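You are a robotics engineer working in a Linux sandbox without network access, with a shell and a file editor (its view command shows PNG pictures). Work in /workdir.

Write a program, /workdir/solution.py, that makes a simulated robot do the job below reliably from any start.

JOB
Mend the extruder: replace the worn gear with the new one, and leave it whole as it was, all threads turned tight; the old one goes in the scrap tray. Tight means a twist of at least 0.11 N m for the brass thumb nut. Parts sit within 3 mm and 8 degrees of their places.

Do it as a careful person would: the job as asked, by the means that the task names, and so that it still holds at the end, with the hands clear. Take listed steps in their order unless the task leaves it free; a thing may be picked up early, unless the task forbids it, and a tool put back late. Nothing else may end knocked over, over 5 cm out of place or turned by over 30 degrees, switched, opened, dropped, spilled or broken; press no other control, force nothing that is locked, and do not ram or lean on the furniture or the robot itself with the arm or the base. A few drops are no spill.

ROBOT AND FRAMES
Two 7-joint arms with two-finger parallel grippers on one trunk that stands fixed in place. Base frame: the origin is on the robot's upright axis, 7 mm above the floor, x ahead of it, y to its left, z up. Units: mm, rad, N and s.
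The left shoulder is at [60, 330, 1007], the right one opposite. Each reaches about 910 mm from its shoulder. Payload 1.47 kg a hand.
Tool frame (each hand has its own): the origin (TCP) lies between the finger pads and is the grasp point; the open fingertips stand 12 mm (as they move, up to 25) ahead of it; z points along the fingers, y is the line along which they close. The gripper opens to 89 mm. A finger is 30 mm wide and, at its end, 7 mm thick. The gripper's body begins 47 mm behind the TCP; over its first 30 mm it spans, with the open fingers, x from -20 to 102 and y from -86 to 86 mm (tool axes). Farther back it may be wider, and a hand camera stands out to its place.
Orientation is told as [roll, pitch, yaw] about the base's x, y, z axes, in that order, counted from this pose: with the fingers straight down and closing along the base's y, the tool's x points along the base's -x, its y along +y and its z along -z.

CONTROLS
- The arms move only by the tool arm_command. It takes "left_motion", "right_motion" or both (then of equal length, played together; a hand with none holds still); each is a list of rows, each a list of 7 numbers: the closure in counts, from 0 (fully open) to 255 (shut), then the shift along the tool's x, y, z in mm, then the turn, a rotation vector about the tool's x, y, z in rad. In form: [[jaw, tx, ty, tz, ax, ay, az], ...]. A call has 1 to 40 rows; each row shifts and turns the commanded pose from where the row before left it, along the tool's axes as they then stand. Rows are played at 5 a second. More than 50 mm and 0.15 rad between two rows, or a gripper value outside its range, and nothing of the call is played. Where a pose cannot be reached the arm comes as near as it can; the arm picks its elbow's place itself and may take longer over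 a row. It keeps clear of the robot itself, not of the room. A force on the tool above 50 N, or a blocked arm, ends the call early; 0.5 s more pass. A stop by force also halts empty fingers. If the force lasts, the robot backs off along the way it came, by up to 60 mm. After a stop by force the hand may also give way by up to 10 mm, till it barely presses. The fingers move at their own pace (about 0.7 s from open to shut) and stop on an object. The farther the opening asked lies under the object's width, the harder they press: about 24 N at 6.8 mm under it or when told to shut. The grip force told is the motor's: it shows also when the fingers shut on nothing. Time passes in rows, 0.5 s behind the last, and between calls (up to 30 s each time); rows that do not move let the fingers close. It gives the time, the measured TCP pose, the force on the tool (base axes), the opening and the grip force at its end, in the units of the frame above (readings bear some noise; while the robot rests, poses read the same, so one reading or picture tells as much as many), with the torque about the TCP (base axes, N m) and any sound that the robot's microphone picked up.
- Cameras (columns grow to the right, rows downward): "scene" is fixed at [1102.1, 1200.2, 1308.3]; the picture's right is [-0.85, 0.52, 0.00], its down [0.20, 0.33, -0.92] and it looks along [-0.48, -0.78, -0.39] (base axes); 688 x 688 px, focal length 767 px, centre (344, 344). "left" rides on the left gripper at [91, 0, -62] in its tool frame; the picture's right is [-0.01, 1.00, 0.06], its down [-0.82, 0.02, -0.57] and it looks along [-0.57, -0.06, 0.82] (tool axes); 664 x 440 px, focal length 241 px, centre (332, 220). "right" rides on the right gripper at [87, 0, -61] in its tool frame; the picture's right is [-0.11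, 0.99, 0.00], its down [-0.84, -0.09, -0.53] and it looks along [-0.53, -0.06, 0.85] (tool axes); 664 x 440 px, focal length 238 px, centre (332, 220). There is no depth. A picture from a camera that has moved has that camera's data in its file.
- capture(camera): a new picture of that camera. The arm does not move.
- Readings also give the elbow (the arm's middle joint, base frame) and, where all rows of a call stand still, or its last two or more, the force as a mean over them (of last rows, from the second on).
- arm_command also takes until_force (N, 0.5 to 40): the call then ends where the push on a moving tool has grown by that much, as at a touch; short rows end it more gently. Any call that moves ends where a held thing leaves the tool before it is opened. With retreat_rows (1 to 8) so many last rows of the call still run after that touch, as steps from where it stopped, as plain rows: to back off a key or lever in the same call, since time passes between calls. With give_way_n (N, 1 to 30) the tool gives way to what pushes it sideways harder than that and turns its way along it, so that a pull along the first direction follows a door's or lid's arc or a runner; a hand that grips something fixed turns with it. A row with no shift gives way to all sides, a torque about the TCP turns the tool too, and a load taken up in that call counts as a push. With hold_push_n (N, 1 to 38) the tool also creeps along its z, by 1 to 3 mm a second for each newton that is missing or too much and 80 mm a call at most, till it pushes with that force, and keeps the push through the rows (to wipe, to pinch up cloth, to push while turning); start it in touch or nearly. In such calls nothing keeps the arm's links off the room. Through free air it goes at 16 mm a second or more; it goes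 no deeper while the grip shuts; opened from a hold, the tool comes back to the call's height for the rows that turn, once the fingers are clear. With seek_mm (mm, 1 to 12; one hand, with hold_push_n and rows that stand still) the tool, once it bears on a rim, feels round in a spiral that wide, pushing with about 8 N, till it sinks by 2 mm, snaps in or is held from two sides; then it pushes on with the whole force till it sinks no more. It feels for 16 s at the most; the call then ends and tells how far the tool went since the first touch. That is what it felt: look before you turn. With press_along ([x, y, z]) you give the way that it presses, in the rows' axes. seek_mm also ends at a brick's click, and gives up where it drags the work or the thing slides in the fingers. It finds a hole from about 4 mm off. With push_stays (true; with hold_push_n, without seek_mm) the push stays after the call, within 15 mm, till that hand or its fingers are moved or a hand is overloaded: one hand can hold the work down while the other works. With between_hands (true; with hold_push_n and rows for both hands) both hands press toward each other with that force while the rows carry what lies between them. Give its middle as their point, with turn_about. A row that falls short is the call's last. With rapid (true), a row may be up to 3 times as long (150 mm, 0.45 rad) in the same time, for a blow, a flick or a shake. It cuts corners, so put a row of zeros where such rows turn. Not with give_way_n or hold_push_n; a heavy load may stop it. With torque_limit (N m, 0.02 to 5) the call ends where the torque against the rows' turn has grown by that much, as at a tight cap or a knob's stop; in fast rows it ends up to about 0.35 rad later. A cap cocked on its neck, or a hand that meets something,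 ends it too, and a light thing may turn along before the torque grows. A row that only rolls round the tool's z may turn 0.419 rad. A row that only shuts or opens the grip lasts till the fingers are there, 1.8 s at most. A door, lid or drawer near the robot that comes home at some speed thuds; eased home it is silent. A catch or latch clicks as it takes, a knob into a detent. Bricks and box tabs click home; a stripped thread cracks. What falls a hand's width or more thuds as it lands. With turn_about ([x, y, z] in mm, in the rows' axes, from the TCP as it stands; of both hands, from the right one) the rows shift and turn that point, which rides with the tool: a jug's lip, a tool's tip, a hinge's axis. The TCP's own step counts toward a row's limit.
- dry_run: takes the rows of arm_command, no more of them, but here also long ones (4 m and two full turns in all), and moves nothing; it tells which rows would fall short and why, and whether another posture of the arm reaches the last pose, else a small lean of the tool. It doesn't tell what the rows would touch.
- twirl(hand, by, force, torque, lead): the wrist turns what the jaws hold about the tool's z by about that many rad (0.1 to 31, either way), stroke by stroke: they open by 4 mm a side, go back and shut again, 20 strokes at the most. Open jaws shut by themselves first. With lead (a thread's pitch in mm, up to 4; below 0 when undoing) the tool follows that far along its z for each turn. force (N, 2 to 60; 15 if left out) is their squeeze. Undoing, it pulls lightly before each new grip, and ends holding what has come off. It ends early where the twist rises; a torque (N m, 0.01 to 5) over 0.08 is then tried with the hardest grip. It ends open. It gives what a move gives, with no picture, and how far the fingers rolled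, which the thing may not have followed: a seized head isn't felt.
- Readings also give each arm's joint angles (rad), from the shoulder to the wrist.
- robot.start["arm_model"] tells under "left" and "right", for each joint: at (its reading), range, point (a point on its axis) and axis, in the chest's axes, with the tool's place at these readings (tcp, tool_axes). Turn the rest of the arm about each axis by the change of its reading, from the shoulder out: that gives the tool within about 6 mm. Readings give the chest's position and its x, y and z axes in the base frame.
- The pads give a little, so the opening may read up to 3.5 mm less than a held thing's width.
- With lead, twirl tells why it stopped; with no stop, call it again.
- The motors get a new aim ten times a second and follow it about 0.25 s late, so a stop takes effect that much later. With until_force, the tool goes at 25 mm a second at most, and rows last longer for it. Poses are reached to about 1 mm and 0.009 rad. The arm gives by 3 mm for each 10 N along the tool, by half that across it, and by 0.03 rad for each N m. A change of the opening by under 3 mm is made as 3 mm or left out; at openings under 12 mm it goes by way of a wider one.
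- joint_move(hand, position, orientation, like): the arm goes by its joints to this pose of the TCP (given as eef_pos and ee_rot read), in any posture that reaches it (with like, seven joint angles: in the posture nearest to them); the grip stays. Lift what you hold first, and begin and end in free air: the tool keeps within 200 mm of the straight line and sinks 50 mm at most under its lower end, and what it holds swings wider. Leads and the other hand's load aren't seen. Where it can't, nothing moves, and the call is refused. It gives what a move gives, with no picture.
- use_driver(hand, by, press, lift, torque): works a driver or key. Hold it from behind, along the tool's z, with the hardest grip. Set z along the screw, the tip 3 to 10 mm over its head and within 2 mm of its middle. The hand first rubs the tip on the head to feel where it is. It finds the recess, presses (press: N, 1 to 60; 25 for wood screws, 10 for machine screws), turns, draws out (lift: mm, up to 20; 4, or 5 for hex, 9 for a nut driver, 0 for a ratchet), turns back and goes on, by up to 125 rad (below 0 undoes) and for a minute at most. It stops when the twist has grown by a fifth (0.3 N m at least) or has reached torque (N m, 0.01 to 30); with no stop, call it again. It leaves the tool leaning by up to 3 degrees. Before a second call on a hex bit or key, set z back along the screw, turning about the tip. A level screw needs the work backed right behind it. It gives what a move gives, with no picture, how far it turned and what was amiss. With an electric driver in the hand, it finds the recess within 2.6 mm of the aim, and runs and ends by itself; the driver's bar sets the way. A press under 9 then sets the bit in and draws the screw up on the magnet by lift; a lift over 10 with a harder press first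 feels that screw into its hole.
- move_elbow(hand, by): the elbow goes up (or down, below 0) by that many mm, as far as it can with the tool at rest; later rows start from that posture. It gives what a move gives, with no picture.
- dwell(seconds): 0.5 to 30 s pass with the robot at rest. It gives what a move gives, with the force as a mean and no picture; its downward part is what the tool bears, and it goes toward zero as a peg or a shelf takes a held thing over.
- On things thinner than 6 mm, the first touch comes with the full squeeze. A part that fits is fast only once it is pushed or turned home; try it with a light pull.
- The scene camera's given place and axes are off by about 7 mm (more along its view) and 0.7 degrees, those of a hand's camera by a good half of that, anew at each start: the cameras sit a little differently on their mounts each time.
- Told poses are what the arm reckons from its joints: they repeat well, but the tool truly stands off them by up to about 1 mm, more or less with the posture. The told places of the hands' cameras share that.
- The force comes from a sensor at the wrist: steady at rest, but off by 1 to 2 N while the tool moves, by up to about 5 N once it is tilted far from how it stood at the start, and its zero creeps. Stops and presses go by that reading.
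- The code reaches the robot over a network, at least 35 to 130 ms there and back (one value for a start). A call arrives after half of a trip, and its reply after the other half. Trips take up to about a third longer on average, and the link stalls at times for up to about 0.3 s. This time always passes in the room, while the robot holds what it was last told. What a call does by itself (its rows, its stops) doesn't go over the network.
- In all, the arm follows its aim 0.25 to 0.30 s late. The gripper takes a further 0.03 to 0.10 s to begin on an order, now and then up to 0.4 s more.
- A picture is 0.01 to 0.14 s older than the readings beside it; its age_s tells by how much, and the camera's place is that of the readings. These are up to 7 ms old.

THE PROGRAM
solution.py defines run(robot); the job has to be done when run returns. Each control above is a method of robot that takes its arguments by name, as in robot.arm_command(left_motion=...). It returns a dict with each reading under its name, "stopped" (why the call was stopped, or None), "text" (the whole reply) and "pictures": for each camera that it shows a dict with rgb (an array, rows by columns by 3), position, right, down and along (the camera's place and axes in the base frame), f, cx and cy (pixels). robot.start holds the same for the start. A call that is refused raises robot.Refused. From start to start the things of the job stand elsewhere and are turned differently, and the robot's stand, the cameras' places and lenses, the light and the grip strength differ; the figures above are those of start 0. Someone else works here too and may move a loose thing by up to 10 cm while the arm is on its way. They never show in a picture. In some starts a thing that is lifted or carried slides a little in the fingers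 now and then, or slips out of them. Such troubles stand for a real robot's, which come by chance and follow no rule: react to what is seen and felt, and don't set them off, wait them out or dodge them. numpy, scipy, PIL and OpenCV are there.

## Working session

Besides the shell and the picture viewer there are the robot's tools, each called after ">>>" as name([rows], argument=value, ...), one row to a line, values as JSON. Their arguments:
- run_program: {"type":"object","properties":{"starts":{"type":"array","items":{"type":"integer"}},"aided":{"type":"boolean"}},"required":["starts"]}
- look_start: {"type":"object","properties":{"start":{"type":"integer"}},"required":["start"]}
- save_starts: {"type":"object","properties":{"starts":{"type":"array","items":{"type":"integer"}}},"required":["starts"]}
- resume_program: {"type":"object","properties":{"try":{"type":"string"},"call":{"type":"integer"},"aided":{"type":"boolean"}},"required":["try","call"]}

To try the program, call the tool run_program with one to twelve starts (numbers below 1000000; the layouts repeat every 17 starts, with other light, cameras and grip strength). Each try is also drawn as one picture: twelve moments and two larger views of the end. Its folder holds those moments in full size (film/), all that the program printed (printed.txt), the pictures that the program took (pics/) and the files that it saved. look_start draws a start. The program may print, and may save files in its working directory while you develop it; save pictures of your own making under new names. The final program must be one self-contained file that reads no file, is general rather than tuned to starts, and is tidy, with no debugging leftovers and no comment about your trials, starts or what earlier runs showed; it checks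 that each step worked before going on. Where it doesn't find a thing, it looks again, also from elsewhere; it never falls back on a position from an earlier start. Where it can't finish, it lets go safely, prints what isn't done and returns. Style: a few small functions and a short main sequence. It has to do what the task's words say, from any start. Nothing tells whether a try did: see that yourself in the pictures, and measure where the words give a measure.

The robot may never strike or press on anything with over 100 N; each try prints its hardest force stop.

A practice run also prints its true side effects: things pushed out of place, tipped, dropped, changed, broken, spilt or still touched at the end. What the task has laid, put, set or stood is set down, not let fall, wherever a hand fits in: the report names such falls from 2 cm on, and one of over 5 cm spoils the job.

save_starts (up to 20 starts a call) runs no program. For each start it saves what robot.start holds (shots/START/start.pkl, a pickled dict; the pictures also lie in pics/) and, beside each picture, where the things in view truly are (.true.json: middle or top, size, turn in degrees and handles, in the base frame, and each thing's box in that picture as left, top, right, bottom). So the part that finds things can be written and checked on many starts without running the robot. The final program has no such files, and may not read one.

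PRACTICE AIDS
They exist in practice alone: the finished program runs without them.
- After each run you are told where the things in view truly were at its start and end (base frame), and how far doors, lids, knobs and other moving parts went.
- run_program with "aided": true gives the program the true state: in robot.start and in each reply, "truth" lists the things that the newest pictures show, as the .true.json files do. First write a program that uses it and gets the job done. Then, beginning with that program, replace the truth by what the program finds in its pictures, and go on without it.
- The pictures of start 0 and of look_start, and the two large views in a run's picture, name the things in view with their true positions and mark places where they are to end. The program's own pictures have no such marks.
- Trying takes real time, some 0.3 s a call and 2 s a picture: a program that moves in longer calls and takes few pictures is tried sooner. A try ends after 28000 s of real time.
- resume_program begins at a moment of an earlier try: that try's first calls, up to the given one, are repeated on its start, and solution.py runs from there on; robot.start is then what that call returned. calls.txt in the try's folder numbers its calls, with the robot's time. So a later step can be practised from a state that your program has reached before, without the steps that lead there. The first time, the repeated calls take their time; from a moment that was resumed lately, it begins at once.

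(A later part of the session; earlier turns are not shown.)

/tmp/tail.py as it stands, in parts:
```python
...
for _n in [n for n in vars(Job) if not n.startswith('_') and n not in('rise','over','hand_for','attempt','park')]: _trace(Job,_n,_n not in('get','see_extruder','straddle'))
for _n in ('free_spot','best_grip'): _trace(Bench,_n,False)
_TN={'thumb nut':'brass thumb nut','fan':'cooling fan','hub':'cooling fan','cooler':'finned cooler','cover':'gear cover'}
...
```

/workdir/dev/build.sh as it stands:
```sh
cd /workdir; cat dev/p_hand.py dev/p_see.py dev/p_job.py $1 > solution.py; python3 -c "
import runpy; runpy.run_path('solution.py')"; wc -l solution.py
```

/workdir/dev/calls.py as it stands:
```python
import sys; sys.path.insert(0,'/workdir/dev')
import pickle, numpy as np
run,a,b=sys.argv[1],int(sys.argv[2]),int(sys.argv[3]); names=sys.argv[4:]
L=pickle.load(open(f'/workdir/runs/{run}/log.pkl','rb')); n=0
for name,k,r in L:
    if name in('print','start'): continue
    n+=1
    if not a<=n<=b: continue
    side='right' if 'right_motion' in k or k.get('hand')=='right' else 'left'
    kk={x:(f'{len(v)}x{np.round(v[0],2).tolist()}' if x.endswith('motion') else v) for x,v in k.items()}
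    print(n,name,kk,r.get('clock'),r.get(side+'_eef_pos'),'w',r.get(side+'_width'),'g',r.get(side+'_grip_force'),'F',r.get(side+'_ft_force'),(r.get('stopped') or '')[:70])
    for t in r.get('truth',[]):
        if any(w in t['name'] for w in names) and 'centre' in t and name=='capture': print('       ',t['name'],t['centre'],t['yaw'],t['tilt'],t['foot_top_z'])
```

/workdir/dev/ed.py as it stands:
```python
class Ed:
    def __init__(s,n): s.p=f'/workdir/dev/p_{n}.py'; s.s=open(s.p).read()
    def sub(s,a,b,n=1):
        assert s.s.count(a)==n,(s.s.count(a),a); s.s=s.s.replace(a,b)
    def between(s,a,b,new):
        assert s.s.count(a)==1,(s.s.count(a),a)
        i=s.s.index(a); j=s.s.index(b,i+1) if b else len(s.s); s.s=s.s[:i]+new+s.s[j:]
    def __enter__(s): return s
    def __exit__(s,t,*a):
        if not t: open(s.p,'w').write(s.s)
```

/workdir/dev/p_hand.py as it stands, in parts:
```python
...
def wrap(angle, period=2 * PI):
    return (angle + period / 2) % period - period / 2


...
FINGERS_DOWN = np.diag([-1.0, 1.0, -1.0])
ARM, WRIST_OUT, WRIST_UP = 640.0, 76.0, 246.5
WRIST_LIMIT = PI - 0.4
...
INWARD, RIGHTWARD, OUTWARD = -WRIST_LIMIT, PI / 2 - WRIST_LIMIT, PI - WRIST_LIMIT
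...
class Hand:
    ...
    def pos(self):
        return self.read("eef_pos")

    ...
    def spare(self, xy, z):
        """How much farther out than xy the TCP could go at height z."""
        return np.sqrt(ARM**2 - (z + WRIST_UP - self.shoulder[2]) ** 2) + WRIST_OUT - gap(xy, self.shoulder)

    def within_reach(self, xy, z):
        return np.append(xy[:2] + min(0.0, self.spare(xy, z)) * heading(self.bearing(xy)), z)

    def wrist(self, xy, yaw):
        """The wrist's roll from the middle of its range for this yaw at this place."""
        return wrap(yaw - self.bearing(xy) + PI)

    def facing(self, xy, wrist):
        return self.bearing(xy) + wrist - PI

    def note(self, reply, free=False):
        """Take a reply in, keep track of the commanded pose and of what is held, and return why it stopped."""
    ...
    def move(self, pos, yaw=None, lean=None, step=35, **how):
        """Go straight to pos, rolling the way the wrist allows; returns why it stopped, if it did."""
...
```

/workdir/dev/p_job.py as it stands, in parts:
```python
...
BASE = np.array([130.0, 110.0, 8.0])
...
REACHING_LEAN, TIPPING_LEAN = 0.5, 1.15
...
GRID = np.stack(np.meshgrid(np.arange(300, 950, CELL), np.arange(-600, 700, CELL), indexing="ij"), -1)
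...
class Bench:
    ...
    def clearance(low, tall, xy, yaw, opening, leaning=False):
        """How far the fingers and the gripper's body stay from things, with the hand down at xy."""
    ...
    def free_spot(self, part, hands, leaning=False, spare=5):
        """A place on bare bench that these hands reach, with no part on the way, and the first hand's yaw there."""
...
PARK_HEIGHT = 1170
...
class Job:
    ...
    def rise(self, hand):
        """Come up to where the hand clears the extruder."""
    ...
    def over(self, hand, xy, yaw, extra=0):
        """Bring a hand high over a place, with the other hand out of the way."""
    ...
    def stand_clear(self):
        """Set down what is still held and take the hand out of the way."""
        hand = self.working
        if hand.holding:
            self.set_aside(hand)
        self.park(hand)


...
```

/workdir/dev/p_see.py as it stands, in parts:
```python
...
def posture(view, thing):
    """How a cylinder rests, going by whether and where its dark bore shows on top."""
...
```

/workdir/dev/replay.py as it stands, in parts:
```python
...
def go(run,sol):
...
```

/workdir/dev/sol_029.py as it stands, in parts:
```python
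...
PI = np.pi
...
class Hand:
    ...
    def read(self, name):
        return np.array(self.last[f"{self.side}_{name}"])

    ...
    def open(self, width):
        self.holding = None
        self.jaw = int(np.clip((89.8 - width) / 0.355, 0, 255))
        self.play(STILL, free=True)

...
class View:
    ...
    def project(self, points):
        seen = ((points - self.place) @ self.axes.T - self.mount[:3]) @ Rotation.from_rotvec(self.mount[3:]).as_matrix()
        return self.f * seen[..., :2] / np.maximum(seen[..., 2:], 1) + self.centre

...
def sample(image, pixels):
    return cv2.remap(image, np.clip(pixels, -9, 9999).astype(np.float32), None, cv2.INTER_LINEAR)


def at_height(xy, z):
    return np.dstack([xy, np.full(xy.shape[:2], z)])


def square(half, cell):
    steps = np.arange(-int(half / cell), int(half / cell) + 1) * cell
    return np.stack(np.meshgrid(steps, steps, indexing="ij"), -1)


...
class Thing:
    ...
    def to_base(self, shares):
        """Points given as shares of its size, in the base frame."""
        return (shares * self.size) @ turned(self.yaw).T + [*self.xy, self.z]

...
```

View /workdir/out/a.png

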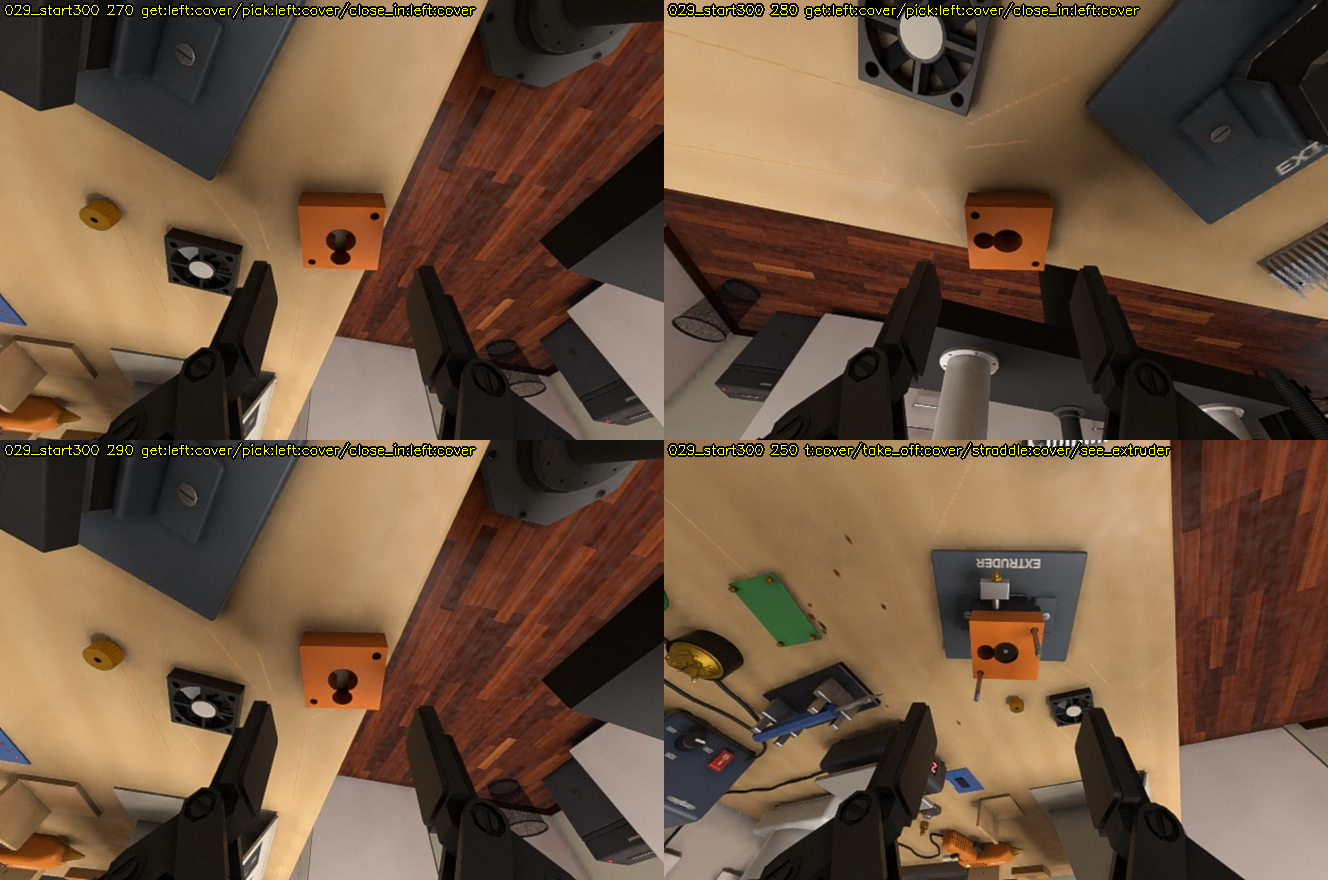

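```bash
cd /workdir/dev; cat replay.py; cat mkset.py
```

```text
# replay a logged run with the solution that made it; collect every find call
import sys,pickle,os; sys.path.insert(0,'/workdir/dev')
from data import *
from dataclasses import asdict
def go(run,sol):
    src=open(sol).read().split('# ---- dev only')[0]
    G={'__name__':'data'}; exec(src,G)
    L=[x for x in load(run)]
    C=[(i,x) for i,x in enumerate(L) if x[0] not in('print','start')]
    class R:
        start=L[0][2]; Refused=Exception; n=0; last=None; tag=''
        def __getattr__(s,name):
            def call(**k):
                i,x=C[s.n]; assert x[0]==name,(s.n,x[0],name); s.n+=1; s.last=x[2]
                if name=='capture': s.tag=L[i+1][2][5:]
                return x[2]
            return call
    r=R(); out=[]; f=G['find']
    def find(view,thing,radius,*a,**k):
        d=dict(run=run,n=r.n,tag=r.tag,mount=view.mount.copy(),thing={q:getattr(thing,q) for q in('name','colour','size','round','xy','z','yaw')},radius=radius,stretch=k.get('stretch',1e-4),place=view.place.copy())
        d['ok']=f(view,thing,radius,*a,**k); d['xy']=thing.xy.copy(); out.append(d); return d['ok']
    G['find']=find; G['print']=lambda *a:None
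    J=G['Job']; jobs=[]
    def Job(rob): jobs.append(J(rob)); return jobs[-1]
    G['Job']=Job
    try: G['run'](r)
    except Exception as e: print(run,repr(e))
    b=jobs[0].bench
    pickle.dump(dict(finds=out,bare=b.bare,things=[{q:getattr(t,q) for q in('name','colour','size','round','xy','z','yaw')} for t in [b.base,*b.trays,*b.parts]]),open(f'/workdir/runs/{run}/finds.pkl','wb')); print(run,r.n,len(C),len(out))
if __name__=='__main__':
    from multiprocessing import Pool
    runs=sorted(r.split('/')[-1] for r in glob.glob(f'/workdir/runs/{sys.argv[1]}_*'))
    Pool(2).starmap(go,[(r,f'/workdir/dev/sol_{sys.argv[1]}.py') for r in runs])
import sys,pickle,glob,numpy as np
TN={'thumb nut':'brass thumb nut','fan':'cooling fan','cooler':'finned cooler','cover':'gear cover'}
for d in sorted(glob.glob(f'/workdir/runs/{sys.argv[1]}_*')):
    F=pickle.load(open(d+'/finds.pkl','rb'))['finds']; L=[x for x in pickle.load(open(d+'/log.pkl','rb')) if x[0] not in('print','start')]
    seen=set(); out=[]
    for f in F:
        k=(f['n'],f['thing']['name'])
        if k in seen: continue
        seen.add(k); name,kw,r=L[f['n']-1]
        f['side']=kw['camera']; f['pic']=r['pictures'][kw['camera']]
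        T=[t for t in r.get('truth',[]) if t['name']==TN.get(k[1],k[1]) and 'centre' in t]
        f['truth']=min(T,key=lambda t:np.hypot(*(np.array(t['centre'][:2])-f['thing']['xy']))) if T else None
        f['all']=r.get('truth',[]); f['last']={k:v for k,v in L[f['n']-2][2].items() if k.startswith(('left_','right_'))}
        out.append(f)
    pickle.dump(out,open(f'/tmp/set_{d.split("/")[-1]}.pkl','wb'))
```

```bash
cd /workdir/dev; cat > t26.py <<'E'
import replay
src=open('sol_029.py').read().split('# ---- dev only')[0]
src+='''
import builtins
_ims=[]
_p=pattern
def plate_posture(view, plate, known, f=plate_posture):
    yaws = plate.yaw + np.arange(4) * PI / 2
    builtins.print(plate.name,plate.xy,plate.z,np.round([[np.corrcoef(known, _p(view, replace(plate, yaw=yaw, size=plate.size * [1, side, 1])))[0, 1] for yaw in yaws] for side in (1,-1)],2).tolist())
    _ims.append(sample(view.rgb, view.project(plate.to_base(at_height(square(0.6, 0.01), 1)))))
    cv2.imwrite('/workdir/out/a.png',np.hstack(_ims)[...,::-1])
    return f(view,plate,known)
def pattern(view,plate):
    if plate.fitted and not plate.round and not plate.fell: _ims.append(sample(view.rgb, view.project(plate.to_base(at_height(square(0.6, 0.01), 1)))))
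    return _p(view,plate)
'''
open('/tmp/s.py','w').write(src)
replay.go('029_start300','/tmp/s.py')
E
time python3 t26.py
```

```text
fan [597.09386422 483.76450556] 864.9033369377412 [[0.34, 0.25, 0.34, 0.33], [0.32, 0.32, 0.34, 0.28]]
fan [597.11820817 483.50099204] 864.9033369377412 [[0.34, 0.25, 0.34, 0.33], [0.31, 0.32, 0.34, 0.27]]
fan [600.4837119  485.21459988] 864.9033369377412 [[0.69, 0.64, 0.69, 0.68], [0.66, 0.67, 0.7, 0.67]]
029_start300 NameError("name '_TN' is not defined")
029_start300 156 309 22[ WARN:0@3.203] global loadsave.cpp:1063 imwrite_ Unsupported depth image for selected encoder is fallbacked to CV_8U.

real	0m4.349s
user	0m5.019s
sys	0m0.100s
```

View /workdir/out/a.png

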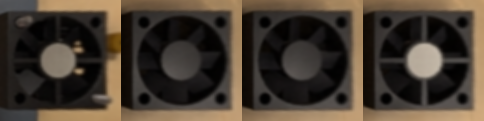

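```bash
cd /workdir/dev; sed -i 's/^_ims=\[\]/_ims=[]; _TN={}/' t26.py; python3 t26.py 2>&1 | grep -v WARN
```

```text
fan [597.09386422 483.76450556] 864.9033369377412 [[0.34, 0.25, 0.34, 0.33], [0.32, 0.32, 0.34, 0.28]]
fan [597.11820817 483.50099204] 864.9033369377412 [[0.34, 0.25, 0.34, 0.33], [0.31, 0.32, 0.34, 0.27]]
fan [600.4837119  485.21459988] 864.9033369377412 [[0.69, 0.64, 0.69, 0.68], [0.66, 0.67, 0.7, 0.67]]
cooler [557.48892997 224.08917199] 864.9033369377412 [[-0.08, -0.04, -0.07, -0.01], [-0.19, 0.08, -0.19, 0.09]]
cooler [557.70216159 224.06030263] 864.9033369377412 [[-0.09, -0.03, -0.07, -0.01], [-0.2, 0.09, -0.2, 0.08]]
cooler [557.89390623 226.20584452] 864.9033369377412 [[0.97, -0.83, 0.84, -0.82], [0.88, -0.86, 0.77, -0.88]]
cover [519.01601202 418.43526331] 864.9033369377412 [[0.34, 0.48, 0.39, 0.16], [0.09, 0.77, 0.05, 0.44]]
cover [518.10505131 417.17063728] 864.9033369377412 [[0.39, 0.56, 0.39, 0.16], [0.16, 0.73, 0.09, 0.49]]
cover [519.10955673 418.22186386] 864.9033369377412 [[0.34, 0.47, 0.39, 0.16], [0.1, 0.78, 0.04, 0.43]]
cover [518.43358212 417.28231906] 864.9033369377412 [[0.39, 0.56, 0.4, 0.16], [0.16, 0.75, 0.09, 0.48]]
029_start300 IndexError('list index out of range')
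029_start300 309 309 54
```

View /workdir/out/a.png

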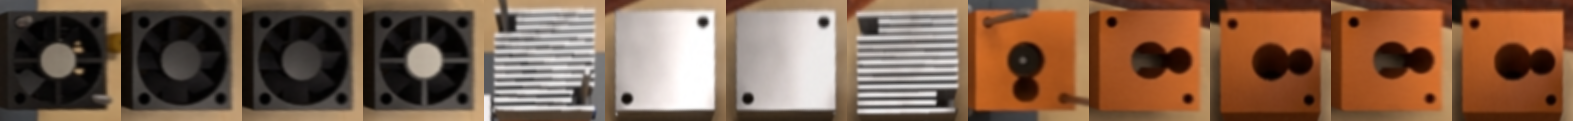

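```bash
cd /workdir/dev; cat > /tmp/e.py <<'E'
from ed import Ed
with Ed('see') as e:
    e.sub('max(0.4, mirrored.max() - 0.18)','max(0.42, mirrored.max() - 0.11)')
with Ed('hand') as e:
    e.sub('from dataclasses','from contextlib import suppress\nfrom dataclasses')
    e.sub('''    def bearing(self, xy):''','''    @property
    def cramped(self):
        """Whether the shoulder, the upper arm or the forearm has rolled far round."""
        return abs(self.read("joint angles")[:6:2]).max() > 2.1

    def bearing(self, xy):''')
    e.between('''        pos, start, lean = np.array(pos, float)''','''        count = int(''','''        pos, start, self.lean = np.array(pos, float), self.aim, self.lean if lean is None else lean
        angles, turn = Rotation.from_matrix(self.aim_axes @ FINGERS_DOWN).as_euler("xyz"), 0.0
        if yaw is not None:
            roll = self.roll + wrap(self.wrist(start, angles[2]) - self.roll)
            turn = self.wrist(pos, yaw) - roll + self.bearing(pos) - self.bearing(start)
        change = np.array([-angles[0], self.lean - angles[1], turn])
''')
    e.sub('Rotation.from_euler("yz", angles','Rotation.from_euler("xyz", angles')
    e.sub('''    def feel(self, z, force=4.0):''','''    def unwind(self, pos):
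        """Go to pos, high in free air, and there into the arm's usual posture."""
        with suppress(Again):
            self.move(pos, lean=0)
        turn = [0, 0, float(wrap(self.facing(pos, 0)))]
        self.note(self.robot.joint_move(hand=self.side, position=pos.tolist(), orientation=turn, like=USUAL_POSTURE))

    def feel(self, z, force=4.0):''')
    e.sub('STILL = [[0] * 6]','USUAL_POSTURE = [0, 0, 0, 1.5, 0, 1.5, 0]\nSTILL = [[0] * 6]')
with Ed('job') as e:
    e.between('''        """Come up to where the hand clears''','''    def park(''','''        """Come up to where the hand clears the extruder; an empty hand also straightens up."""
        high, lean = self.bench.high, hand.lean if hand.holding else 0
        if hand.pos[2] < high - 5 or hand.lean != lean:
            if hand.spare(hand.aim, high) < -1:
                hand.go([*hand.aim[:2], max(hand.aim[2], self.bench.halfway - 5)], lean=max(hand.lean, 0))
            hand.go(hand.within_reach(hand.aim, high), lean=lean)

''')
    e.sub('''        self.rise(hand)
        hand.go(hand.within_reach(xy, self.bench.high + extra), yaw)
''','''        self.rise(hand)
        if hand.cramped and not hand.holding:
            hand.unwind(self.standoff(hand, hand.aim))
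        hand.go(hand.within_reach(xy, self.bench.high + extra), yaw)
''')
    e.sub('''    def park(self, hand):
        self.rise(hand)
        hand.go(hand.within_reach([min(hand.aim[0], 400), hand.aim[1]], PARK_HEIGHT))
''','''    @staticmethod
    def standoff(hand, xy):
        """A point high up in front of the bench, abreast of a place."""
        return hand.within_reach([min(xy[0], 400), xy[1]], PARK_HEIGHT)

    def park(self, hand):
        self.rise(hand)
        hand.go(self.standoff(hand, hand.aim))
''')
    e.sub('way_in = hand.within_reach([400, xy[1]], PARK_HEIGHT)','way_in = self.standoff(hand, xy)')
    e.sub('spare=75','spare=105')
E
PYTHONPATH=. python3 /tmp/e.py; grep -n "def attempt" -A12 p_job.py
```

```text
638:    def attempt(self, step, *parts):
639-        for _ in range(16):
640-            try:
641-                return step(*parts)
642-            except Again as trouble:
643-                print(f"Trying again: {trouble}.")
644-                if not self.working.holding and self.working.jaw == 255:
645-                    self.working.open(self.working.read("width") + 10)
646-        raise Failed("it went amiss too often")
647-
648-    def stand_clear(self):
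649-        """Set down what is still held and take the hand out of the way."""
650-        hand = self.working
```

```bash
cd /workdir/dev; cat > /tmp/e.py <<'E'
from ed import Ed
with Ed('hand') as e:
    e.between('''        turn = [0, 0, float(wrap''','''    def feel(''','''        pose = {"position": pos.tolist(), "orientation": [0, 0, float(wrap(self.facing(pos, 0)))]}
        with suppress(self.robot.Refused):
            self.note(self.robot.joint_move(hand=self.side, like=USUAL_POSTURE, **pose))

''')
with Ed('job') as e:
    e.sub('if hand.cramped and not hand.holding:','if hand.cramped:')
E
PYTHONPATH=. python3 /tmp/e.py; sed -i "s/^for _n in ('free_spot','best_grip'): _trace(Bench,_n,False)/&\n_trace(Hand,'unwind')/" p_log.py; cd ..; cat dev/p_exp4.py dev/p_log.py > /tmp/tail.py; sh dev/build.sh /tmp/tail.py; cp solution.py dev/sol_030.py
```

```text
1220 solution.py
```

>>> run_program(starts=[310,300,304,311,312,313], aided=true)

```text
start 310: the program ran to its end; ended at 0 s after 0 calls; force stops 0; side effects: none; picture: runs/030_start310/film.png
truly, at the start (base frame, mm): extruder middle [617.0, 194.0, 915.0], turned 180.0 degrees; new gear middle [622.0, -88.0, 875.0], turned -28.0 degrees; gear cover middle [617.0, 194.0, 929.0], turned 180.0 degrees; finned cooler middle [617.0, 194.0, 942.0], turned 180.0 degrees; cooling fan middle [617.0, 194.0, 953.0], turned 180.0 degrees; brass thumb nut middle [635.0, 212.0, 965.0], turned -73.0 degrees; brass thumb nut middle [599.0, 176.0, 965.0], turned 104.0 degrees; scrap tray top [561.0, -288.0, 868.0], turned -86.0 degrees; spares tray middle [620.0, -99.0, 878.0], turned -87.0 degrees; scrap tray middle [561.0, -288.0, 885.0], turned -86.0 degrees
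truly, at the end (base frame, mm): extruder middle [617.0, 194.0, 915.0], turned 180.0 degrees; new gear middle [622.0, -88.0, 875.0], turned -28.0 degrees; gear cover middle [617.0, 194.0, 929.0], turned 180.0 degrees; finned cooler middle [617.0, 194.0, 942.0], turned 180.0 degrees; cooling fan middle [617.0, 194.0, 953.0], turned 180.0 degrees; brass thumb nut middle [635.0, 212.0, 965.0], turned -73.0 degrees; brass thumb nut middle [599.0, 176.0, 965.0], turned 104.0 degrees; scrap tray top [561.0, -288.0, 868.0], turned -86.0 degrees; spares tray middle [620.0, -99.0, 878.0], turned -87.0 degrees; scrap tray middle [561.0, -288.0, 885.0], turned -86.0 degrees
[0] EXC TypeError('Job.standoff() takes 2 positional arguments but 3 were given')

start 300: the program ran to its end; ended at 0 s after 0 calls; force stops 0; side effects: none; picture: runs/030_start300/film.png
truly, at the start (base frame, mm): extruder middle [642.0, 342.0, 918.0], turned -18.0 degrees; new gear middle [663.0, 130.0, 878.0], turned 5.0 degrees; gear cover middle [642.0, 342.0, 932.0], turned -18.0 degrees; finned cooler middle [642.0, 342.0, 946.0], turned -18.0 degrees; cooling fan middle [642.0, 342.0, 957.0], turned -18.0 degrees; brass thumb nut middle [620.0, 330.0, 969.0], turned -173.0 degrees; brass thumb nut middle [665.0, 354.0, 969.0], turned -74.0 degrees; scrap tray top [700.0, -38.0, 871.0], turned -128.0 degrees; scrap tray middle [700.0, -38.0, 888.0], turned -128.0 degrees; spares tray middle [675.0, 129.0, 881.0], turned -82.0 degrees
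truly, at the end (base frame, mm): extruder middle [642.0, 342.0, 918.0], turned -18.0 degrees; new gear middle [663.0, 130.0, 878.0], turned 5.0 degrees; gear cover middle [642.0, 342.0, 932.0], turned -18.0 degrees; finned cooler middle [642.0, 342.0, 946.0], turned -18.0 degrees; cooling fan middle [642.0, 342.0, 957.0], turned -18.0 degrees; brass thumb nut middle [620.0, 330.0, 969.0], turned -173.0 degrees; brass thumb nut middle [665.0, 354.0, 969.0], turned -74.0 degrees; scrap tray top [700.0, -38.0, 871.0], turned -128.0 degrees; scrap tray middle [700.0, -38.0, 888.0], turned -128.0 degrees; spares tray middle [675.0, 129.0, 881.0], turned -82.0 degrees
[0] EXC TypeError('Job.standoff() takes 2 positional arguments but 3 were given')

start 304: the program ran to its end; ended at 0 s after 0 calls; force stops 0; side effects: none; picture: runs/030_start304/film.png
truly, at the start (base frame, mm): extruder middle [694.0, 273.0, 912.0], turned -88.0 degrees; new gear middle [640.0, 65.0, 873.0], turned -102.0 degrees; gear cover middle [694.0, 273.0, 926.0], turned -88.0 degrees; finned cooler middle [694.0, 273.0, 940.0], turned -88.0 degrees; cooling fan middle [694.0, 273.0, 951.0], turned -88.0 degrees; brass thumb nut middle [676.0, 290.0, 963.0], turned 26.0 degrees; brass thumb nut middle [713.0, 255.0, 962.0], turned -88.0 degrees; scrap tray top [672.0, -191.0, 866.0], turned -104.0 degrees; spares tray middle [663.0, 58.0, 876.0], turned -85.0 degrees; scrap tray middle [672.0, -191.0, 882.0], turned -104.0 degrees
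truly, at the end (base frame, mm): extruder middle [694.0, 273.0, 912.0], turned -88.0 degrees; new gear middle [640.0, 65.0, 873.0], turned -102.0 degrees; gear cover middle [694.0, 273.0, 926.0], turned -88.0 degrees; finned cooler middle [694.0, 273.0, 940.0], turned -88.0 degrees; cooling fan middle [694.0, 273.0, 951.0], turned -88.0 degrees; brass thumb nut middle [676.0, 290.0, 963.0], turned 26.0 degrees; brass thumb nut middle [713.0, 255.0, 962.0], turned -88.0 degrees; scrap tray top [672.0, -191.0, 866.0], turned -104.0 degrees; spares tray middle [663.0, 58.0, 876.0], turned -85.0 degrees; scrap tray middle [672.0, -191.0, 882.0], turned -104.0 degrees
[0] EXC TypeError('Job.standoff() takes 2 positional arguments but 3 were given')

start 311: the program ran to its end; ended at 0 s after 0 calls; force stops 0; side effects: none; picture: runs/030_start311/film.png
truly, at the start (base frame, mm): extruder middle [587.0, 164.0, 913.0], turned -91.0 degrees; new gear middle [544.0, -173.0, 874.0], turned -172.0 degrees; gear cover middle [587.0, 164.0, 927.0], turned -91.0 degrees; finned cooler middle [587.0, 164.0, 940.0], turned -91.0 degrees; cooling fan middle [587.0, 164.0, 951.0], turned -91.0 degrees; brass thumb nut middle [569.0, 182.0, 962.0], turned -91.0 degrees; brass thumb nut middle [604.0, 146.0, 962.0], turned 119.0 degrees; scrap tray top [511.0, -7.0, 867.0], turned -84.0 degrees; scrap tray middle [511.0, -7.0, 883.0], turned -84.0 degrees; spares tray middle [555.0, -143.0, 877.0], turned -36.0 degrees
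truly, at the end (base frame, mm): extruder middle [587.0, 164.0, 913.0], turned -91.0 degrees; new gear middle [544.0, -173.0, 874.0], turned -172.0 degrees; gear cover middle [587.0, 164.0, 927.0], turned -91.0 degrees; finned cooler middle [587.0, 164.0, 940.0], turned -91.0 degrees; cooling fan middle [587.0, 164.0, 951.0], turned -91.0 degrees; brass thumb nut middle [569.0, 182.0, 962.0], turned -91.0 degrees; brass thumb nut middle [604.0, 146.0, 962.0], turned 119.0 degrees; scrap tray top [511.0, -7.0, 867.0], turned -84.0 degrees; scrap tray middle [511.0, -7.0, 883.0], turned -84.0 degrees; spares tray middle [555.0, -143.0, 877.0], turned -36.0 degrees
[0] EXC TypeError('Job.standoff() takes 2 positional arguments but 3 were given')

start 312: the program ran to its end; ended at 0 s after 0 calls; force stops 0; side effects: none; picture: runs/030_start312/film.png
truly, at the start (base frame, mm): extruder middle [576.0, 132.0, 914.0], turned -57.0 degrees; new gear middle [545.0, -54.0, 875.0], turned -57.0 degrees; gear cover middle [576.0, 132.0, 928.0], turned -57.0 degrees; finned cooler middle [576.0, 132.0, 942.0], turned -57.0 degrees; cooling fan middle [576.0, 132.0, 953.0], turned -57.0 degrees; brass thumb nut middle [551.0, 137.0, 964.0], turned -57.0 degrees; brass thumb nut middle [601.0, 127.0, 965.0], turned -94.0 degrees; scrap tray top [566.0, -225.0, 868.0], turned -102.0 degrees; spares tray middle [537.0, -66.0, 879.0], turned -81.0 degrees; scrap tray middle [566.0, -225.0, 883.0], turned -102.0 degrees
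truly, at the end (base frame, mm): extruder middle [576.0, 132.0, 914.0], turned -57.0 degrees; new gear middle [545.0, -54.0, 875.0], turned -57.0 degrees; gear cover middle [576.0, 132.0, 928.0], turned -57.0 degrees; finned cooler middle [576.0, 132.0, 942.0], turned -57.0 degrees; cooling fan middle [576.0, 132.0, 953.0], turned -57.0 degrees; brass thumb nut middle [551.0, 137.0, 964.0], turned -57.0 degrees; brass thumb nut middle [601.0, 127.0, 965.0], turned -94.0 degrees; scrap tray top [566.0, -225.0, 868.0], turned -102.0 degrees; spares tray middle [537.0, -66.0, 879.0], turned -81.0 degrees; scrap tray middle [566.0, -225.0, 883.0], turned -102.0 degrees
[0] EXC TypeError('Job.standoff() takes 2 positional arguments but 3 were given')

start 313: the program ran to its end; ended at 0 s after 0 calls; force stops 0; side effects: none; picture: runs/030_start313/film.png
truly, at the start (base frame, mm): extruder middle [630.0, 172.0, 915.0], turned -68.0 degrees; new gear middle [577.0, -51.0, 876.0], turned -29.0 degrees; gear cover middle [630.0, 172.0, 929.0], turned -68.0 degrees; finned cooler middle [630.0, 172.0, 943.0], turned -68.0 degrees; cooling fan middle [630.0, 172.0, 953.0], turned -68.0 degrees; brass thumb nut middle [607.0, 182.0, 965.0], turned -68.0 degrees; brass thumb nut middle [654.0, 162.0, 966.0], turned 19.0 degrees; scrap tray top [550.0, -247.0, 868.0], turned -71.0 degrees
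truly, at the end (base frame, mm): extruder middle [630.0, 172.0, 915.0], turned -68.0 degrees; new gear middle [577.0, -51.0, 876.0], turned -29.0 degrees; gear cover middle [630.0, 172.0, 929.0], turned -68.0 degrees; finned cooler middle [630.0, 172.0, 943.0], turned -68.0 degrees; cooling fan middle [630.0, 172.0, 953.0], turned -68.0 degrees; brass thumb nut middle [607.0, 182.0, 965.0], turned -68.0 degrees; brass thumb nut middle [654.0, 162.0, 966.0], turned 19.0 degrees; scrap tray top [550.0, -247.0, 868.0], turned -71.0 degrees
[0] EXC TypeError('Job.standoff() takes 2 positional arguments but 3 were given')
```

```bash
cd /workdir/dev; cat > /tmp/e.py <<'E'
from ed import Ed
with Ed('hand') as e:
    e.sub('''    def wrist(self, xy, yaw):''','''    def standoff(self, xy):
        """A point high up in front of the bench, abreast of a place."""
        return self.within_reach([min(xy[0], 400), xy[1]], PARK_HEIGHT)

    def wrist(self, xy, yaw):''')
    e.sub('''    def unwind(self, pos):
        """Go to pos, high in free air, and there into the arm's usual posture."""
''','''    def unwind(self):
        """Draw back into free air, and there bring the arm into its usual posture."""
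        pos = self.standoff(self.aim)
''')
    e.sub('USUAL_POSTURE = ','PARK_HEIGHT = 1170\nUSUAL_POSTURE = ')
with Ed('job') as e:
    e.between('''    @staticmethod
    def standoff''','    def park(','')
    e.sub('hand.unwind(self.standoff(hand, hand.aim))','hand.unwind()')
    e.sub('self.standoff(hand, ','hand.standoff(',2)
    e.sub('PARK_HEIGHT = 1170\n','')
E
PYTHONPATH=. python3 /tmp/e.py; cd ..; cat dev/p_exp4.py dev/p_log.py > /tmp/tail.py; sh dev/build.sh /tmp/tail.py; cp solution.py dev/sol_031.py
```

```text
1220 solution.py
```

>>> run_program(starts=[310,300,304,311], aided=true)

```text
start 310: the program ran to its end; ended at 845 s after 403 calls; force stops 0; side effects: none; picture: runs/031_start310/film.png
truly, at the start (base frame, mm): extruder middle [617.0, 194.0, 915.0], turned 180.0 degrees; new gear middle [622.0, -88.0, 875.0], turned -28.0 degrees; gear cover middle [617.0, 194.0, 929.0], turned 180.0 degrees; finned cooler middle [617.0, 194.0, 942.0], turned 180.0 degrees; cooling fan middle [617.0, 194.0, 953.0], turned 180.0 degrees; brass thumb nut middle [635.0, 212.0, 965.0], turned -73.0 degrees; brass thumb nut middle [599.0, 176.0, 965.0], turned 104.0 degrees; scrap tray top [561.0, -288.0, 868.0], turned -86.0 degrees; spares tray middle [620.0, -99.0, 878.0], turned -87.0 degrees; scrap tray middle [561.0, -288.0, 885.0], turned -86.0 degrees
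truly, at the end (base frame, mm): extruder middle [617.0, 194.0, 915.0], turned 180.0 degrees; new gear middle [622.0, -88.0, 875.0], turned -28.0 degrees; gear cover middle [624.0, 4.0, 872.0], turned -149.0 degrees; finned cooler middle [528.0, 305.0, 870.0], turned 75.0 degrees; cooling fan middle [528.0, 76.0, 869.0], turned -133.0 degrees; brass thumb nut middle [537.0, 32.0, 870.0], turned -140.0 degrees; brass thumb nut middle [648.0, 68.0, 870.0], turned 153.0 degrees; worn gear middle [617.0, 194.0, 928.0], turned 180.0 degrees; scrap tray top [561.0, -288.0, 868.0], turned -86.0 degrees; scrap tray middle [561.0, -288.0, 885.0], turned -86.0 degrees; extruder leaflet middle [648.0, 578.0, 996.0], turned -93.0 degrees
truly, parts that move: reflow hot plate start key slides from 0 (shut) to 3 (open) mm: -0 at the start, -0 to -0 on the way, -0 at the end; brass wool slides from 0 (shut) to 10 (open) mm: -0 at the start, -0 to -0 on the way, -0 at the end; hot air gun trigger slides from 0 (shut) to 9 (open) mm: -0 at the start, -0 to -0 on the way, -0 at the end
[78] PERCHED [('extruder', [617.0, 194.0, 915.0], 180.0, 0), ('cooling fan', [602.0, 206.0, 953.0], -180.0, 0)] believed [603. 207.] 0
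[95] again the fan had to be moved clear
[112] again the fan had to be moved clear
[130] RECOVERED [('extruder', [617.0, 194.0, 915.0], 180.0, 0), ('cooling fan', [544.0, 93.0, 869.0], -175.0, 0)] believed [545.  92.] 5
[164] FLIPPED [('extruder', [617.0, 194.0, 915.0], 180.0, 0), ('cooling fan', [524.0, 80.0, 869.0], -134.0, 180)] believed [529.  76.] 44
[173] again the fan rests on its head and needs another grip
[204] again the fan had to be turned over
[223] RECOVERED [('extruder', [617.0, 194.0, 915.0], 180.0, 0), ('cooling fan', [528.0, 76.0, 869.0], -133.0, 0)] believed [529.  76.] 46
[252] FLIPPED [] believed [512. -28.] -21
[261] again the cooler rests on its head and needs another grip
[292] again the cooler had to be turned over
[313] RECOVERED [('extruder', [617.0, 194.0, 915.0], 180.0, 0), ('finned cooler', [528.0, 305.0, 870.0], 75.0, 0)] believed [529. 307.] -104
[342] FLIPPED [('extruder', [617.0, 194.0, 915.0], 180.0, 0), ('gear cover', [506.0, -21.0, 872.0], -134.0, 180)] believed [513. -28.] 46
[351] again the cover rests on its head and needs another grip
[382] again the cover had to be turned over
[401] RECOVERED [('extruder', [617.0, 194.0, 915.0], 180.0, 0), ('gear cover', [624.0, 4.0, 872.0], -149.0, 0)] believed [624.   4.] 31

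start 300: the program ran to its end; ended at 1072 s after 448 calls; force stops 0; side effects: none; picture: runs/031_start300/film.png
truly, at the start (base frame, mm): extruder middle [642.0, 342.0, 918.0], turned -18.0 degrees; new gear middle [663.0, 130.0, 878.0], turned 5.0 degrees; gear cover middle [642.0, 342.0, 932.0], turned -18.0 degrees; finned cooler middle [642.0, 342.0, 946.0], turned -18.0 degrees; cooling fan middle [642.0, 342.0, 957.0], turned -18.0 degrees; brass thumb nut middle [620.0, 330.0, 969.0], turned -173.0 degrees; brass thumb nut middle [665.0, 354.0, 969.0], turned -74.0 degrees; scrap tray top [700.0, -38.0, 871.0], turned -128.0 degrees; scrap tray middle [700.0, -38.0, 888.0], turned -128.0 degrees; spares tray middle [675.0, 129.0, 881.0], turned -82.0 degrees
truly, at the end (base frame, mm): extruder middle [642.0, 342.0, 918.0], turned -17.0 degrees; new gear middle [663.0, 130.0, 878.0], turned 5.0 degrees; gear cover middle [728.0, 236.0, 875.0], turned 9.0 degrees; finned cooler middle [569.0, 219.0, 872.0], turned -27.0 degrees; cooling fan middle [601.0, 484.0, 872.0], turned 91.0 degrees; brass thumb nut middle [633.0, 212.0, 873.0], turned -61.0 degrees; brass thumb nut middle [664.0, 460.0, 873.0], turned -127.0 degrees; worn gear middle [642.0, 342.0, 931.0], turned -17.0 degrees; scrap tray top [700.0, -38.0, 871.0], turned -128.0 degrees
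truly, parts that move: reflow hot plate start key slides from 0 (shut) to 3 (open) mm: -0 at the start, -0 to -0 on the way, -0 at the end; brass wool slides from 0 (shut) to 10 (open) mm: -0 at the start, -0 to -0 on the way, -0 at the end; hot air gun trigger slides from 0 (shut) to 9 (open) mm: -0 at the start, -0 to -0 on the way, -0 at the end
[95] FLIPPED [('extruder', [642.0, 342.0, 918.0], -17.0, 0), ('cooling fan', [598.0, 484.0, 872.0], 89.0, 180)] believed [609. 484.] 106
[104] again the fan rests on its head and needs another grip
[135] again the fan had to be turned over
[154] RECOVERED [('extruder', [642.0, 342.0, 918.0], -17.0, 0), ('cooling fan', [601.0, 484.0, 872.0], 91.0, 0)] believed [600. 484.] 109
[183] FLIPPED [] believed [568. 220.] -12
[192] again the cooler rests on its head and needs another grip
[223] again the cooler had to be turned over
[242] RECOVERED [('extruder', [642.0, 342.0, 918.0], -17.0, 0), ('finned cooler', [569.0, 219.0, 872.0], -27.0, 0)] believed [568. 219.] -9
[258] PERCHED [('extruder', [642.0, 342.0, 918.0], -17.0, 0), ('gear cover', [573.0, 428.0, 879.0], 94.0, 168)] believed [633. 361.] 0
[267] again the cover rests on its head and needs another grip
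[288] again the cover had to be moved clear
[320] again the cover had to be turned over
[330] again the cover rests upright and needs another grip
[351] RECOVERED [('extruder', [642.0, 342.0, 918.0], -17.0, 0), ('gear cover', [729.0, 237.0, 875.0], 10.0, 0)] believed [729. 236.] 27
[385] FLIPPED [('extruder', [642.0, 342.0, 918.0], -17.0, 0), ('gear cover', [559.0, 571.0, 875.0], 98.0, 180)] believed [570. 573.] 115
[394] again the cover rests on its head and needs another grip
[425] again the cover had to be turned over
[446] RECOVERED [('extruder', [642.0, 342.0, 918.0], -17.0, 0), ('gear cover', [728.0, 236.0, 875.0], 9.0, 0)] believed [728. 236.] 27

start 304: the program ran to its end; ended at 1022 s after 419 calls; force stops 0; side effects: none; picture: runs/031_start304/film.png
truly, at the start (base frame, mm): extruder middle [694.0, 273.0, 912.0], turned -88.0 degrees; new gear middle [640.0, 65.0, 873.0], turned -102.0 degrees; gear cover middle [694.0, 273.0, 926.0], turned -88.0 degrees; finned cooler middle [694.0, 273.0, 940.0], turned -88.0 degrees; cooling fan middle [694.0, 273.0, 951.0], turned -88.0 degrees; brass thumb nut middle [676.0, 290.0, 963.0], turned 26.0 degrees; brass thumb nut middle [713.0, 255.0, 962.0], turned -88.0 degrees; scrap tray top [672.0, -191.0, 866.0], turned -104.0 degrees; spares tray middle [663.0, 58.0, 876.0], turned -85.0 degrees; scrap tray middle [672.0, -191.0, 882.0], turned -104.0 degrees
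truly, at the end (base frame, mm): extruder middle [694.0, 273.0, 912.0], turned -88.0 degrees; new gear middle [640.0, 65.0, 873.0], turned -102.0 degrees; gear cover middle [585.0, 268.0, 870.0], turned 118.0 degrees; finned cooler middle [591.0, 379.0, 867.0], turned 35.0 degrees; cooling fan middle [592.0, 171.0, 867.0], turned -92.0 degrees; brass thumb nut middle [665.0, 147.0, 868.0], turned 143.0 degrees; brass thumb nut middle [665.0, 380.0, 868.0], turned -149.0 degrees; worn gear middle [694.0, 272.0, 925.0], turned -88.0 degrees; scrap tray top [672.0, -191.0, 866.0], turned -104.0 degrees
truly, parts that move: reflow hot plate start key slides from 0 (shut) to 3 (open) mm: -0 at the start, -0 to -0 on the way, -0 at the end; brass wool slides from 0 (shut) to 10 (open) mm: -0 at the start, -0 to -0 on the way, -0 at the end; hot air gun trigger slides from 0 (shut) to 9 (open) mm: -0 at the start, -0 to -0 on the way, -0 at the end
[91] FLIPPED [('extruder', [694.0, 273.0, 912.0], -88.0, 0), ('cooling fan', [582.0, 171.0, 867.0], -91.0, 180)] believed [592. 173.] -2
[100] again the fan rests on its head and needs another grip
[131] again the fan had to be turned over
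[151] RECOVERED [('extruder', [694.0, 273.0, 912.0], -88.0, 0), ('cooling fan', [592.0, 171.0, 867.0], -92.0, 0)] believed [592. 171.] -4
[168] PERCHED [('extruder', [694.0, 273.0, 912.0], -88.0, 0), ('finned cooler', [709.0, 290.0, 940.0], -90.0, 0)] believed [708. 286.] 0
[185] again the cooler had to be moved clear
[199] again the cooler slipped out of the fingers
[219] RECOVERED [('extruder', [694.0, 273.0, 912.0], -88.0, 0), ('finned cooler', [587.0, 269.0, 867.0], -152.0, 0)] believed [585. 268.] -64
[251] FLIPPED [] believed [601. 380.] 87
[260] again the cooler rests on its head and needs another grip
[278] again the cooler had to be moved clear
[309] again the cooler had to be turned over
[328] RECOVERED [('extruder', [694.0, 273.0, 912.0], -88.0, 0), ('finned cooler', [591.0, 379.0, 867.0], 35.0, 0)] believed [592. 380.] 123
[358] FLIPPED [] believed [553.  27.] -16
[367] again the cover rests on its head and needs another grip
[398] again the cover had to be turned over
[417] RECOVERED [('extruder', [694.0, 273.0, 912.0], -88.0, 0), ('gear cover', [585.0, 268.0, 870.0], 118.0, 0)] believed [585. 268.] -154

start 311: the program ran to its end; ended at 940 s after 387 calls; force stops 0; side effects: none; picture: runs/031_start311/film.png
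truly, at the start (base frame, mm): extruder middle [587.0, 164.0, 913.0], turned -91.0 degrees; new gear middle [544.0, -173.0, 874.0], turned -172.0 degrees; gear cover middle [587.0, 164.0, 927.0], turned -91.0 degrees; finned cooler middle [587.0, 164.0, 940.0], turned -91.0 degrees; cooling fan middle [587.0, 164.0, 951.0], turned -91.0 degrees; brass thumb nut middle [569.0, 182.0, 962.0], turned -91.0 degrees; brass thumb nut middle [604.0, 146.0, 962.0], turned 119.0 degrees; scrap tray top [511.0, -7.0, 867.0], turned -84.0 degrees; scrap tray middle [511.0, -7.0, 883.0], turned -84.0 degrees; spares tray middle [555.0, -143.0, 877.0], turned -36.0 degrees
truly, at the end (base frame, mm): extruder middle [586.0, 164.0, 913.0], turned -91.0 degrees; new gear middle [544.0, -173.0, 874.0], turned -172.0 degrees; gear cover middle [631.0, 11.0, 871.0], turned -61.0 degrees; finned cooler middle [481.0, 172.0, 869.0], turned -166.0 degrees; cooling fan middle [609.0, 299.0, 868.0], turned -35.0 degrees; brass thumb nut middle [505.0, 245.0, 869.0], turned -151.0 degrees; brass thumb nut middle [554.0, 268.0, 869.0], turned -116.0 degrees; worn gear middle [586.0, 164.0, 926.0], turned -91.0 degrees; scrap tray top [511.0, -7.0, 867.0], turned -84.0 degrees; extruder leaflet middle [509.0, 717.0, 986.0], turned -83.0 degrees
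truly, parts that move: reflow hot plate start key slides from 0 (shut) to 3 (open) mm: -0 at the start, -0 to -0 on the way, -0 at the end; brass wool slides from 0 (shut) to 10 (open) mm: -0 at the start, -0 to -0 on the way, -0 at the end; hot air gun trigger slides from 0 (shut) to 9 (open) mm: -0 at the start, -0 to -0 on the way, -0 at the end
[95] FLIPPED [] believed [584. 340.] -3
[104] again the fan rests on its head and needs another grip
[135] again the fan had to be turned over
[154] RECOVERED [] believed [609. 300.] 56
[169] PERCHED [] believed [571. 149.] 0
[188] again the cooler had to be moved clear
[206] RECOVERED [] believed [481. 172.] -75
[238] FLIPPED [] believed [448. 132.] 47
[247] again the cooler rests on its head and needs another grip
[278] again the cooler had to be turned over
[297] RECOVERED [] believed [480. 172.] -75
[326] FLIPPED [] believed [497. 316.] 16
[335] again the cover rests on its head and needs another grip
[366] again the cover had to be turned over
[385] RECOVERED [('extruder', [586.0, 164.0, 913.0], -91.0, 0), ('gear cover', [631.0, 11.0, 871.0], -61.0, 0)] believed [631.  11.] 30
```

```bash
cd /workdir; grep -n unwind runs/031*/trace.txt; python3 dev/calls.py 031_start310 237 242 | cut -c1-200; cd dev; cat > /tmp/e.py <<'E'
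from ed import Ed
with Ed('job') as e:
    e.sub('def clearance(low, tall, xy, yaw, opening, leaning=False):','def clearance(low, tall, xy, yaw, opening, leans=()):')
    e.sub('''        back = [(low, x, y) for x in (45, 80, 120) for y in (-30, 0, 30) if leaning]
        points = fingers + body + camera + back
''','''        leaning = [(low, np.sign(lean) * x, y) for lean in leans if lean for x in (45, 80, 120) for y in (-30, 0, 30)]
        points = fingers + body + camera + leaning
''')
    e.sub('def free_spot(self, part, hands, leaning=False, spare=5):','def free_spot(self, part, hands, leans):')
    e.sub('hand.spare(GRID, self.halfway) > spare for','hand.spare(GRID, self.halfway) > 5 - WRIST_UP * min(0, *leans) for')
    e.sub('''        wrists = np.linspace(-0.3, 0.3, 4) if leaning else np.linspace(0.2 - WRIST_LIMIT, WRIST_LIMIT - 0.2, 21)
''','''        wrists = np.linspace(-1, 1, 21) * (0.3 if any(leans) else WRIST_LIMIT - 0.2)
''')
    e.sub('part.opening, leaning), 16','part.opening, leans), 16')
    e.sub('free_spot(hand.holding, hands, lean or hand.lean)','free_spot(hand.holding, hands, [lean or hand.lean])')
    e.sub('free_spot(plate, [hand], leaning=True, spare=105)','free_spot(plate, [hand], [back, TIPPING_LEAN])')
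E
PYTHONPATH=. python3 /tmp/e.py
```

```text
237 arm_command {'left_motion': '4x[69.0, -0.06, 0.0, -31.65, 0.0, 0.0, 0.0]'} 563.9 [511.7, -27.8, 1016.9] w 65.1 g 0.0 F [0.0, 0.4, -0.7] 
238 arm_command {'left_motion': '4x[69.0, 2.44, -0.0, 22.84, 0.0, -0.11, -0.0]'} 566.0 [520.8, -30.7, 926.6] w 65.1 g 0.0 F [0.4, 0.4, 0.0] 
239 arm_command {'left_motion': '1x[69.0, 13.46, 0.26, 29.5, 0.0, -0.0, -0.0]'} 566.9 [521.1, -31.3, 894.1] w 65.1 g 0.0 F [0.1, 0.4, -0.4] 
240 arm_command {'left_motion': '1x[255.0, 0.0, 0.0, 0.0, 0.0, 0.0, 0.0]'} 569.3 [521.2, -31.2, 895.0] w 46.8 g 27.9 F [0.6, 0.1, 1.7] 
241 arm_command {'left_motion': '2x[255.0, -8.37, 0.21, -18.58, 0.0, 0.0, 0.0]'} 570.3 [521.0, -31.3, 933.4] w 46.8 g 27.2 F [0.2, 0.6, -1.1] 
242 arm_command {'left_motion': '13x[255.0, -1.87, 0.01, 1.75, -0.0, 0.12, -0.0]'} 573.4 [491.7, -20.6, 923.5] w 46.8 g 27.9 F [0.2, 0.0, -0.4] 
```

```bash
cd /workdir; cat > dev/p_exp5.py <<'E'


def run(robot):
    job = Job(robot); bench = job.bench; hand = job.left
    bench.base.z = 862; bench.base.size = BASE * 0.94; bench.base.xy = np.array([680., 290])
    hand.lean = round(float(hand.read('ee_rot')[1]), 1)
    for w in (INWARD, OUTWARD):
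        job.over(hand, bench.base.xy, hand.facing(bench.base.xy, w))
        print('at', hand.pos, hand.read('ee_rot'), hand.read('joint angles'))
    job.stand_clear()
E
cat dev/p_exp5.py dev/p_log.py > /tmp/tail.py; sh dev/build.sh /tmp/tail.py
```

```text
1197 solution.py
```

>>> resume_program(try="029_start304", call=256, aided=true)

```text
start 304: the program ran to its end; ended at 762 s after 6 calls; force stops 0; side effects: none; picture: runs/032_start304/film.png
truly, at the start (base frame, mm): extruder middle [694.0, 273.0, 912.0], turned -88.0 degrees; new gear middle [640.0, 65.0, 873.0], turned -102.0 degrees; gear cover middle [694.0, 273.0, 926.0], turned -88.0 degrees; finned cooler middle [694.0, 273.0, 940.0], turned -88.0 degrees; cooling fan middle [694.0, 273.0, 951.0], turned -88.0 degrees; brass thumb nut middle [676.0, 290.0, 963.0], turned 26.0 degrees; brass thumb nut middle [713.0, 255.0, 962.0], turned -88.0 degrees; scrap tray top [672.0, -191.0, 866.0], turned -104.0 degrees; spares tray middle [663.0, 58.0, 876.0], turned -85.0 degrees; scrap tray middle [672.0, -191.0, 882.0], turned -104.0 degrees
truly, at the end (base frame, mm): extruder middle [694.0, 274.0, 912.0], turned -87.0 degrees; new gear middle [640.0, 65.0, 873.0], turned -102.0 degrees; gear cover middle [693.0, 274.0, 926.0], turned -87.0 degrees; finned cooler middle [584.0, 355.0, 867.0], turned -171.0 degrees; cooling fan middle [591.0, 173.0, 867.0], turned -92.0 degrees; brass thumb nut middle [664.0, 148.0, 868.0], turned 144.0 degrees; brass thumb nut middle [664.0, 381.0, 868.0], turned -150.0 degrees; scrap tray top [672.0, -191.0, 866.0], turned -104.0 degrees
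truly, parts that move: reflow hot plate start key slides from 0 (shut) to 3 (open) mm: -0 at the start, -0 to -0 on the way, -0 at the end; brass wool slides from 0 (shut) to 10 (open) mm: -0 at the start, -0 to -0 on the way, -0 at the end
[3] at [ 680.5  290.  1014.9] [0.   0.   0.33] [ 0.01  0.55  0.08  1.16 -0.04  1.44 -2.72]
[4] at [ 680.   290.5 1016.2] [ 0.    0.   -2.81] [ 0.36  0.58 -0.47  1.16  0.25  1.45  0.27]
```

```bash
cd /workdir; sh dev/build.sh dev/p_log.py && cp solution.py dev/sol_033.py
```

```text
1187 solution.py
```

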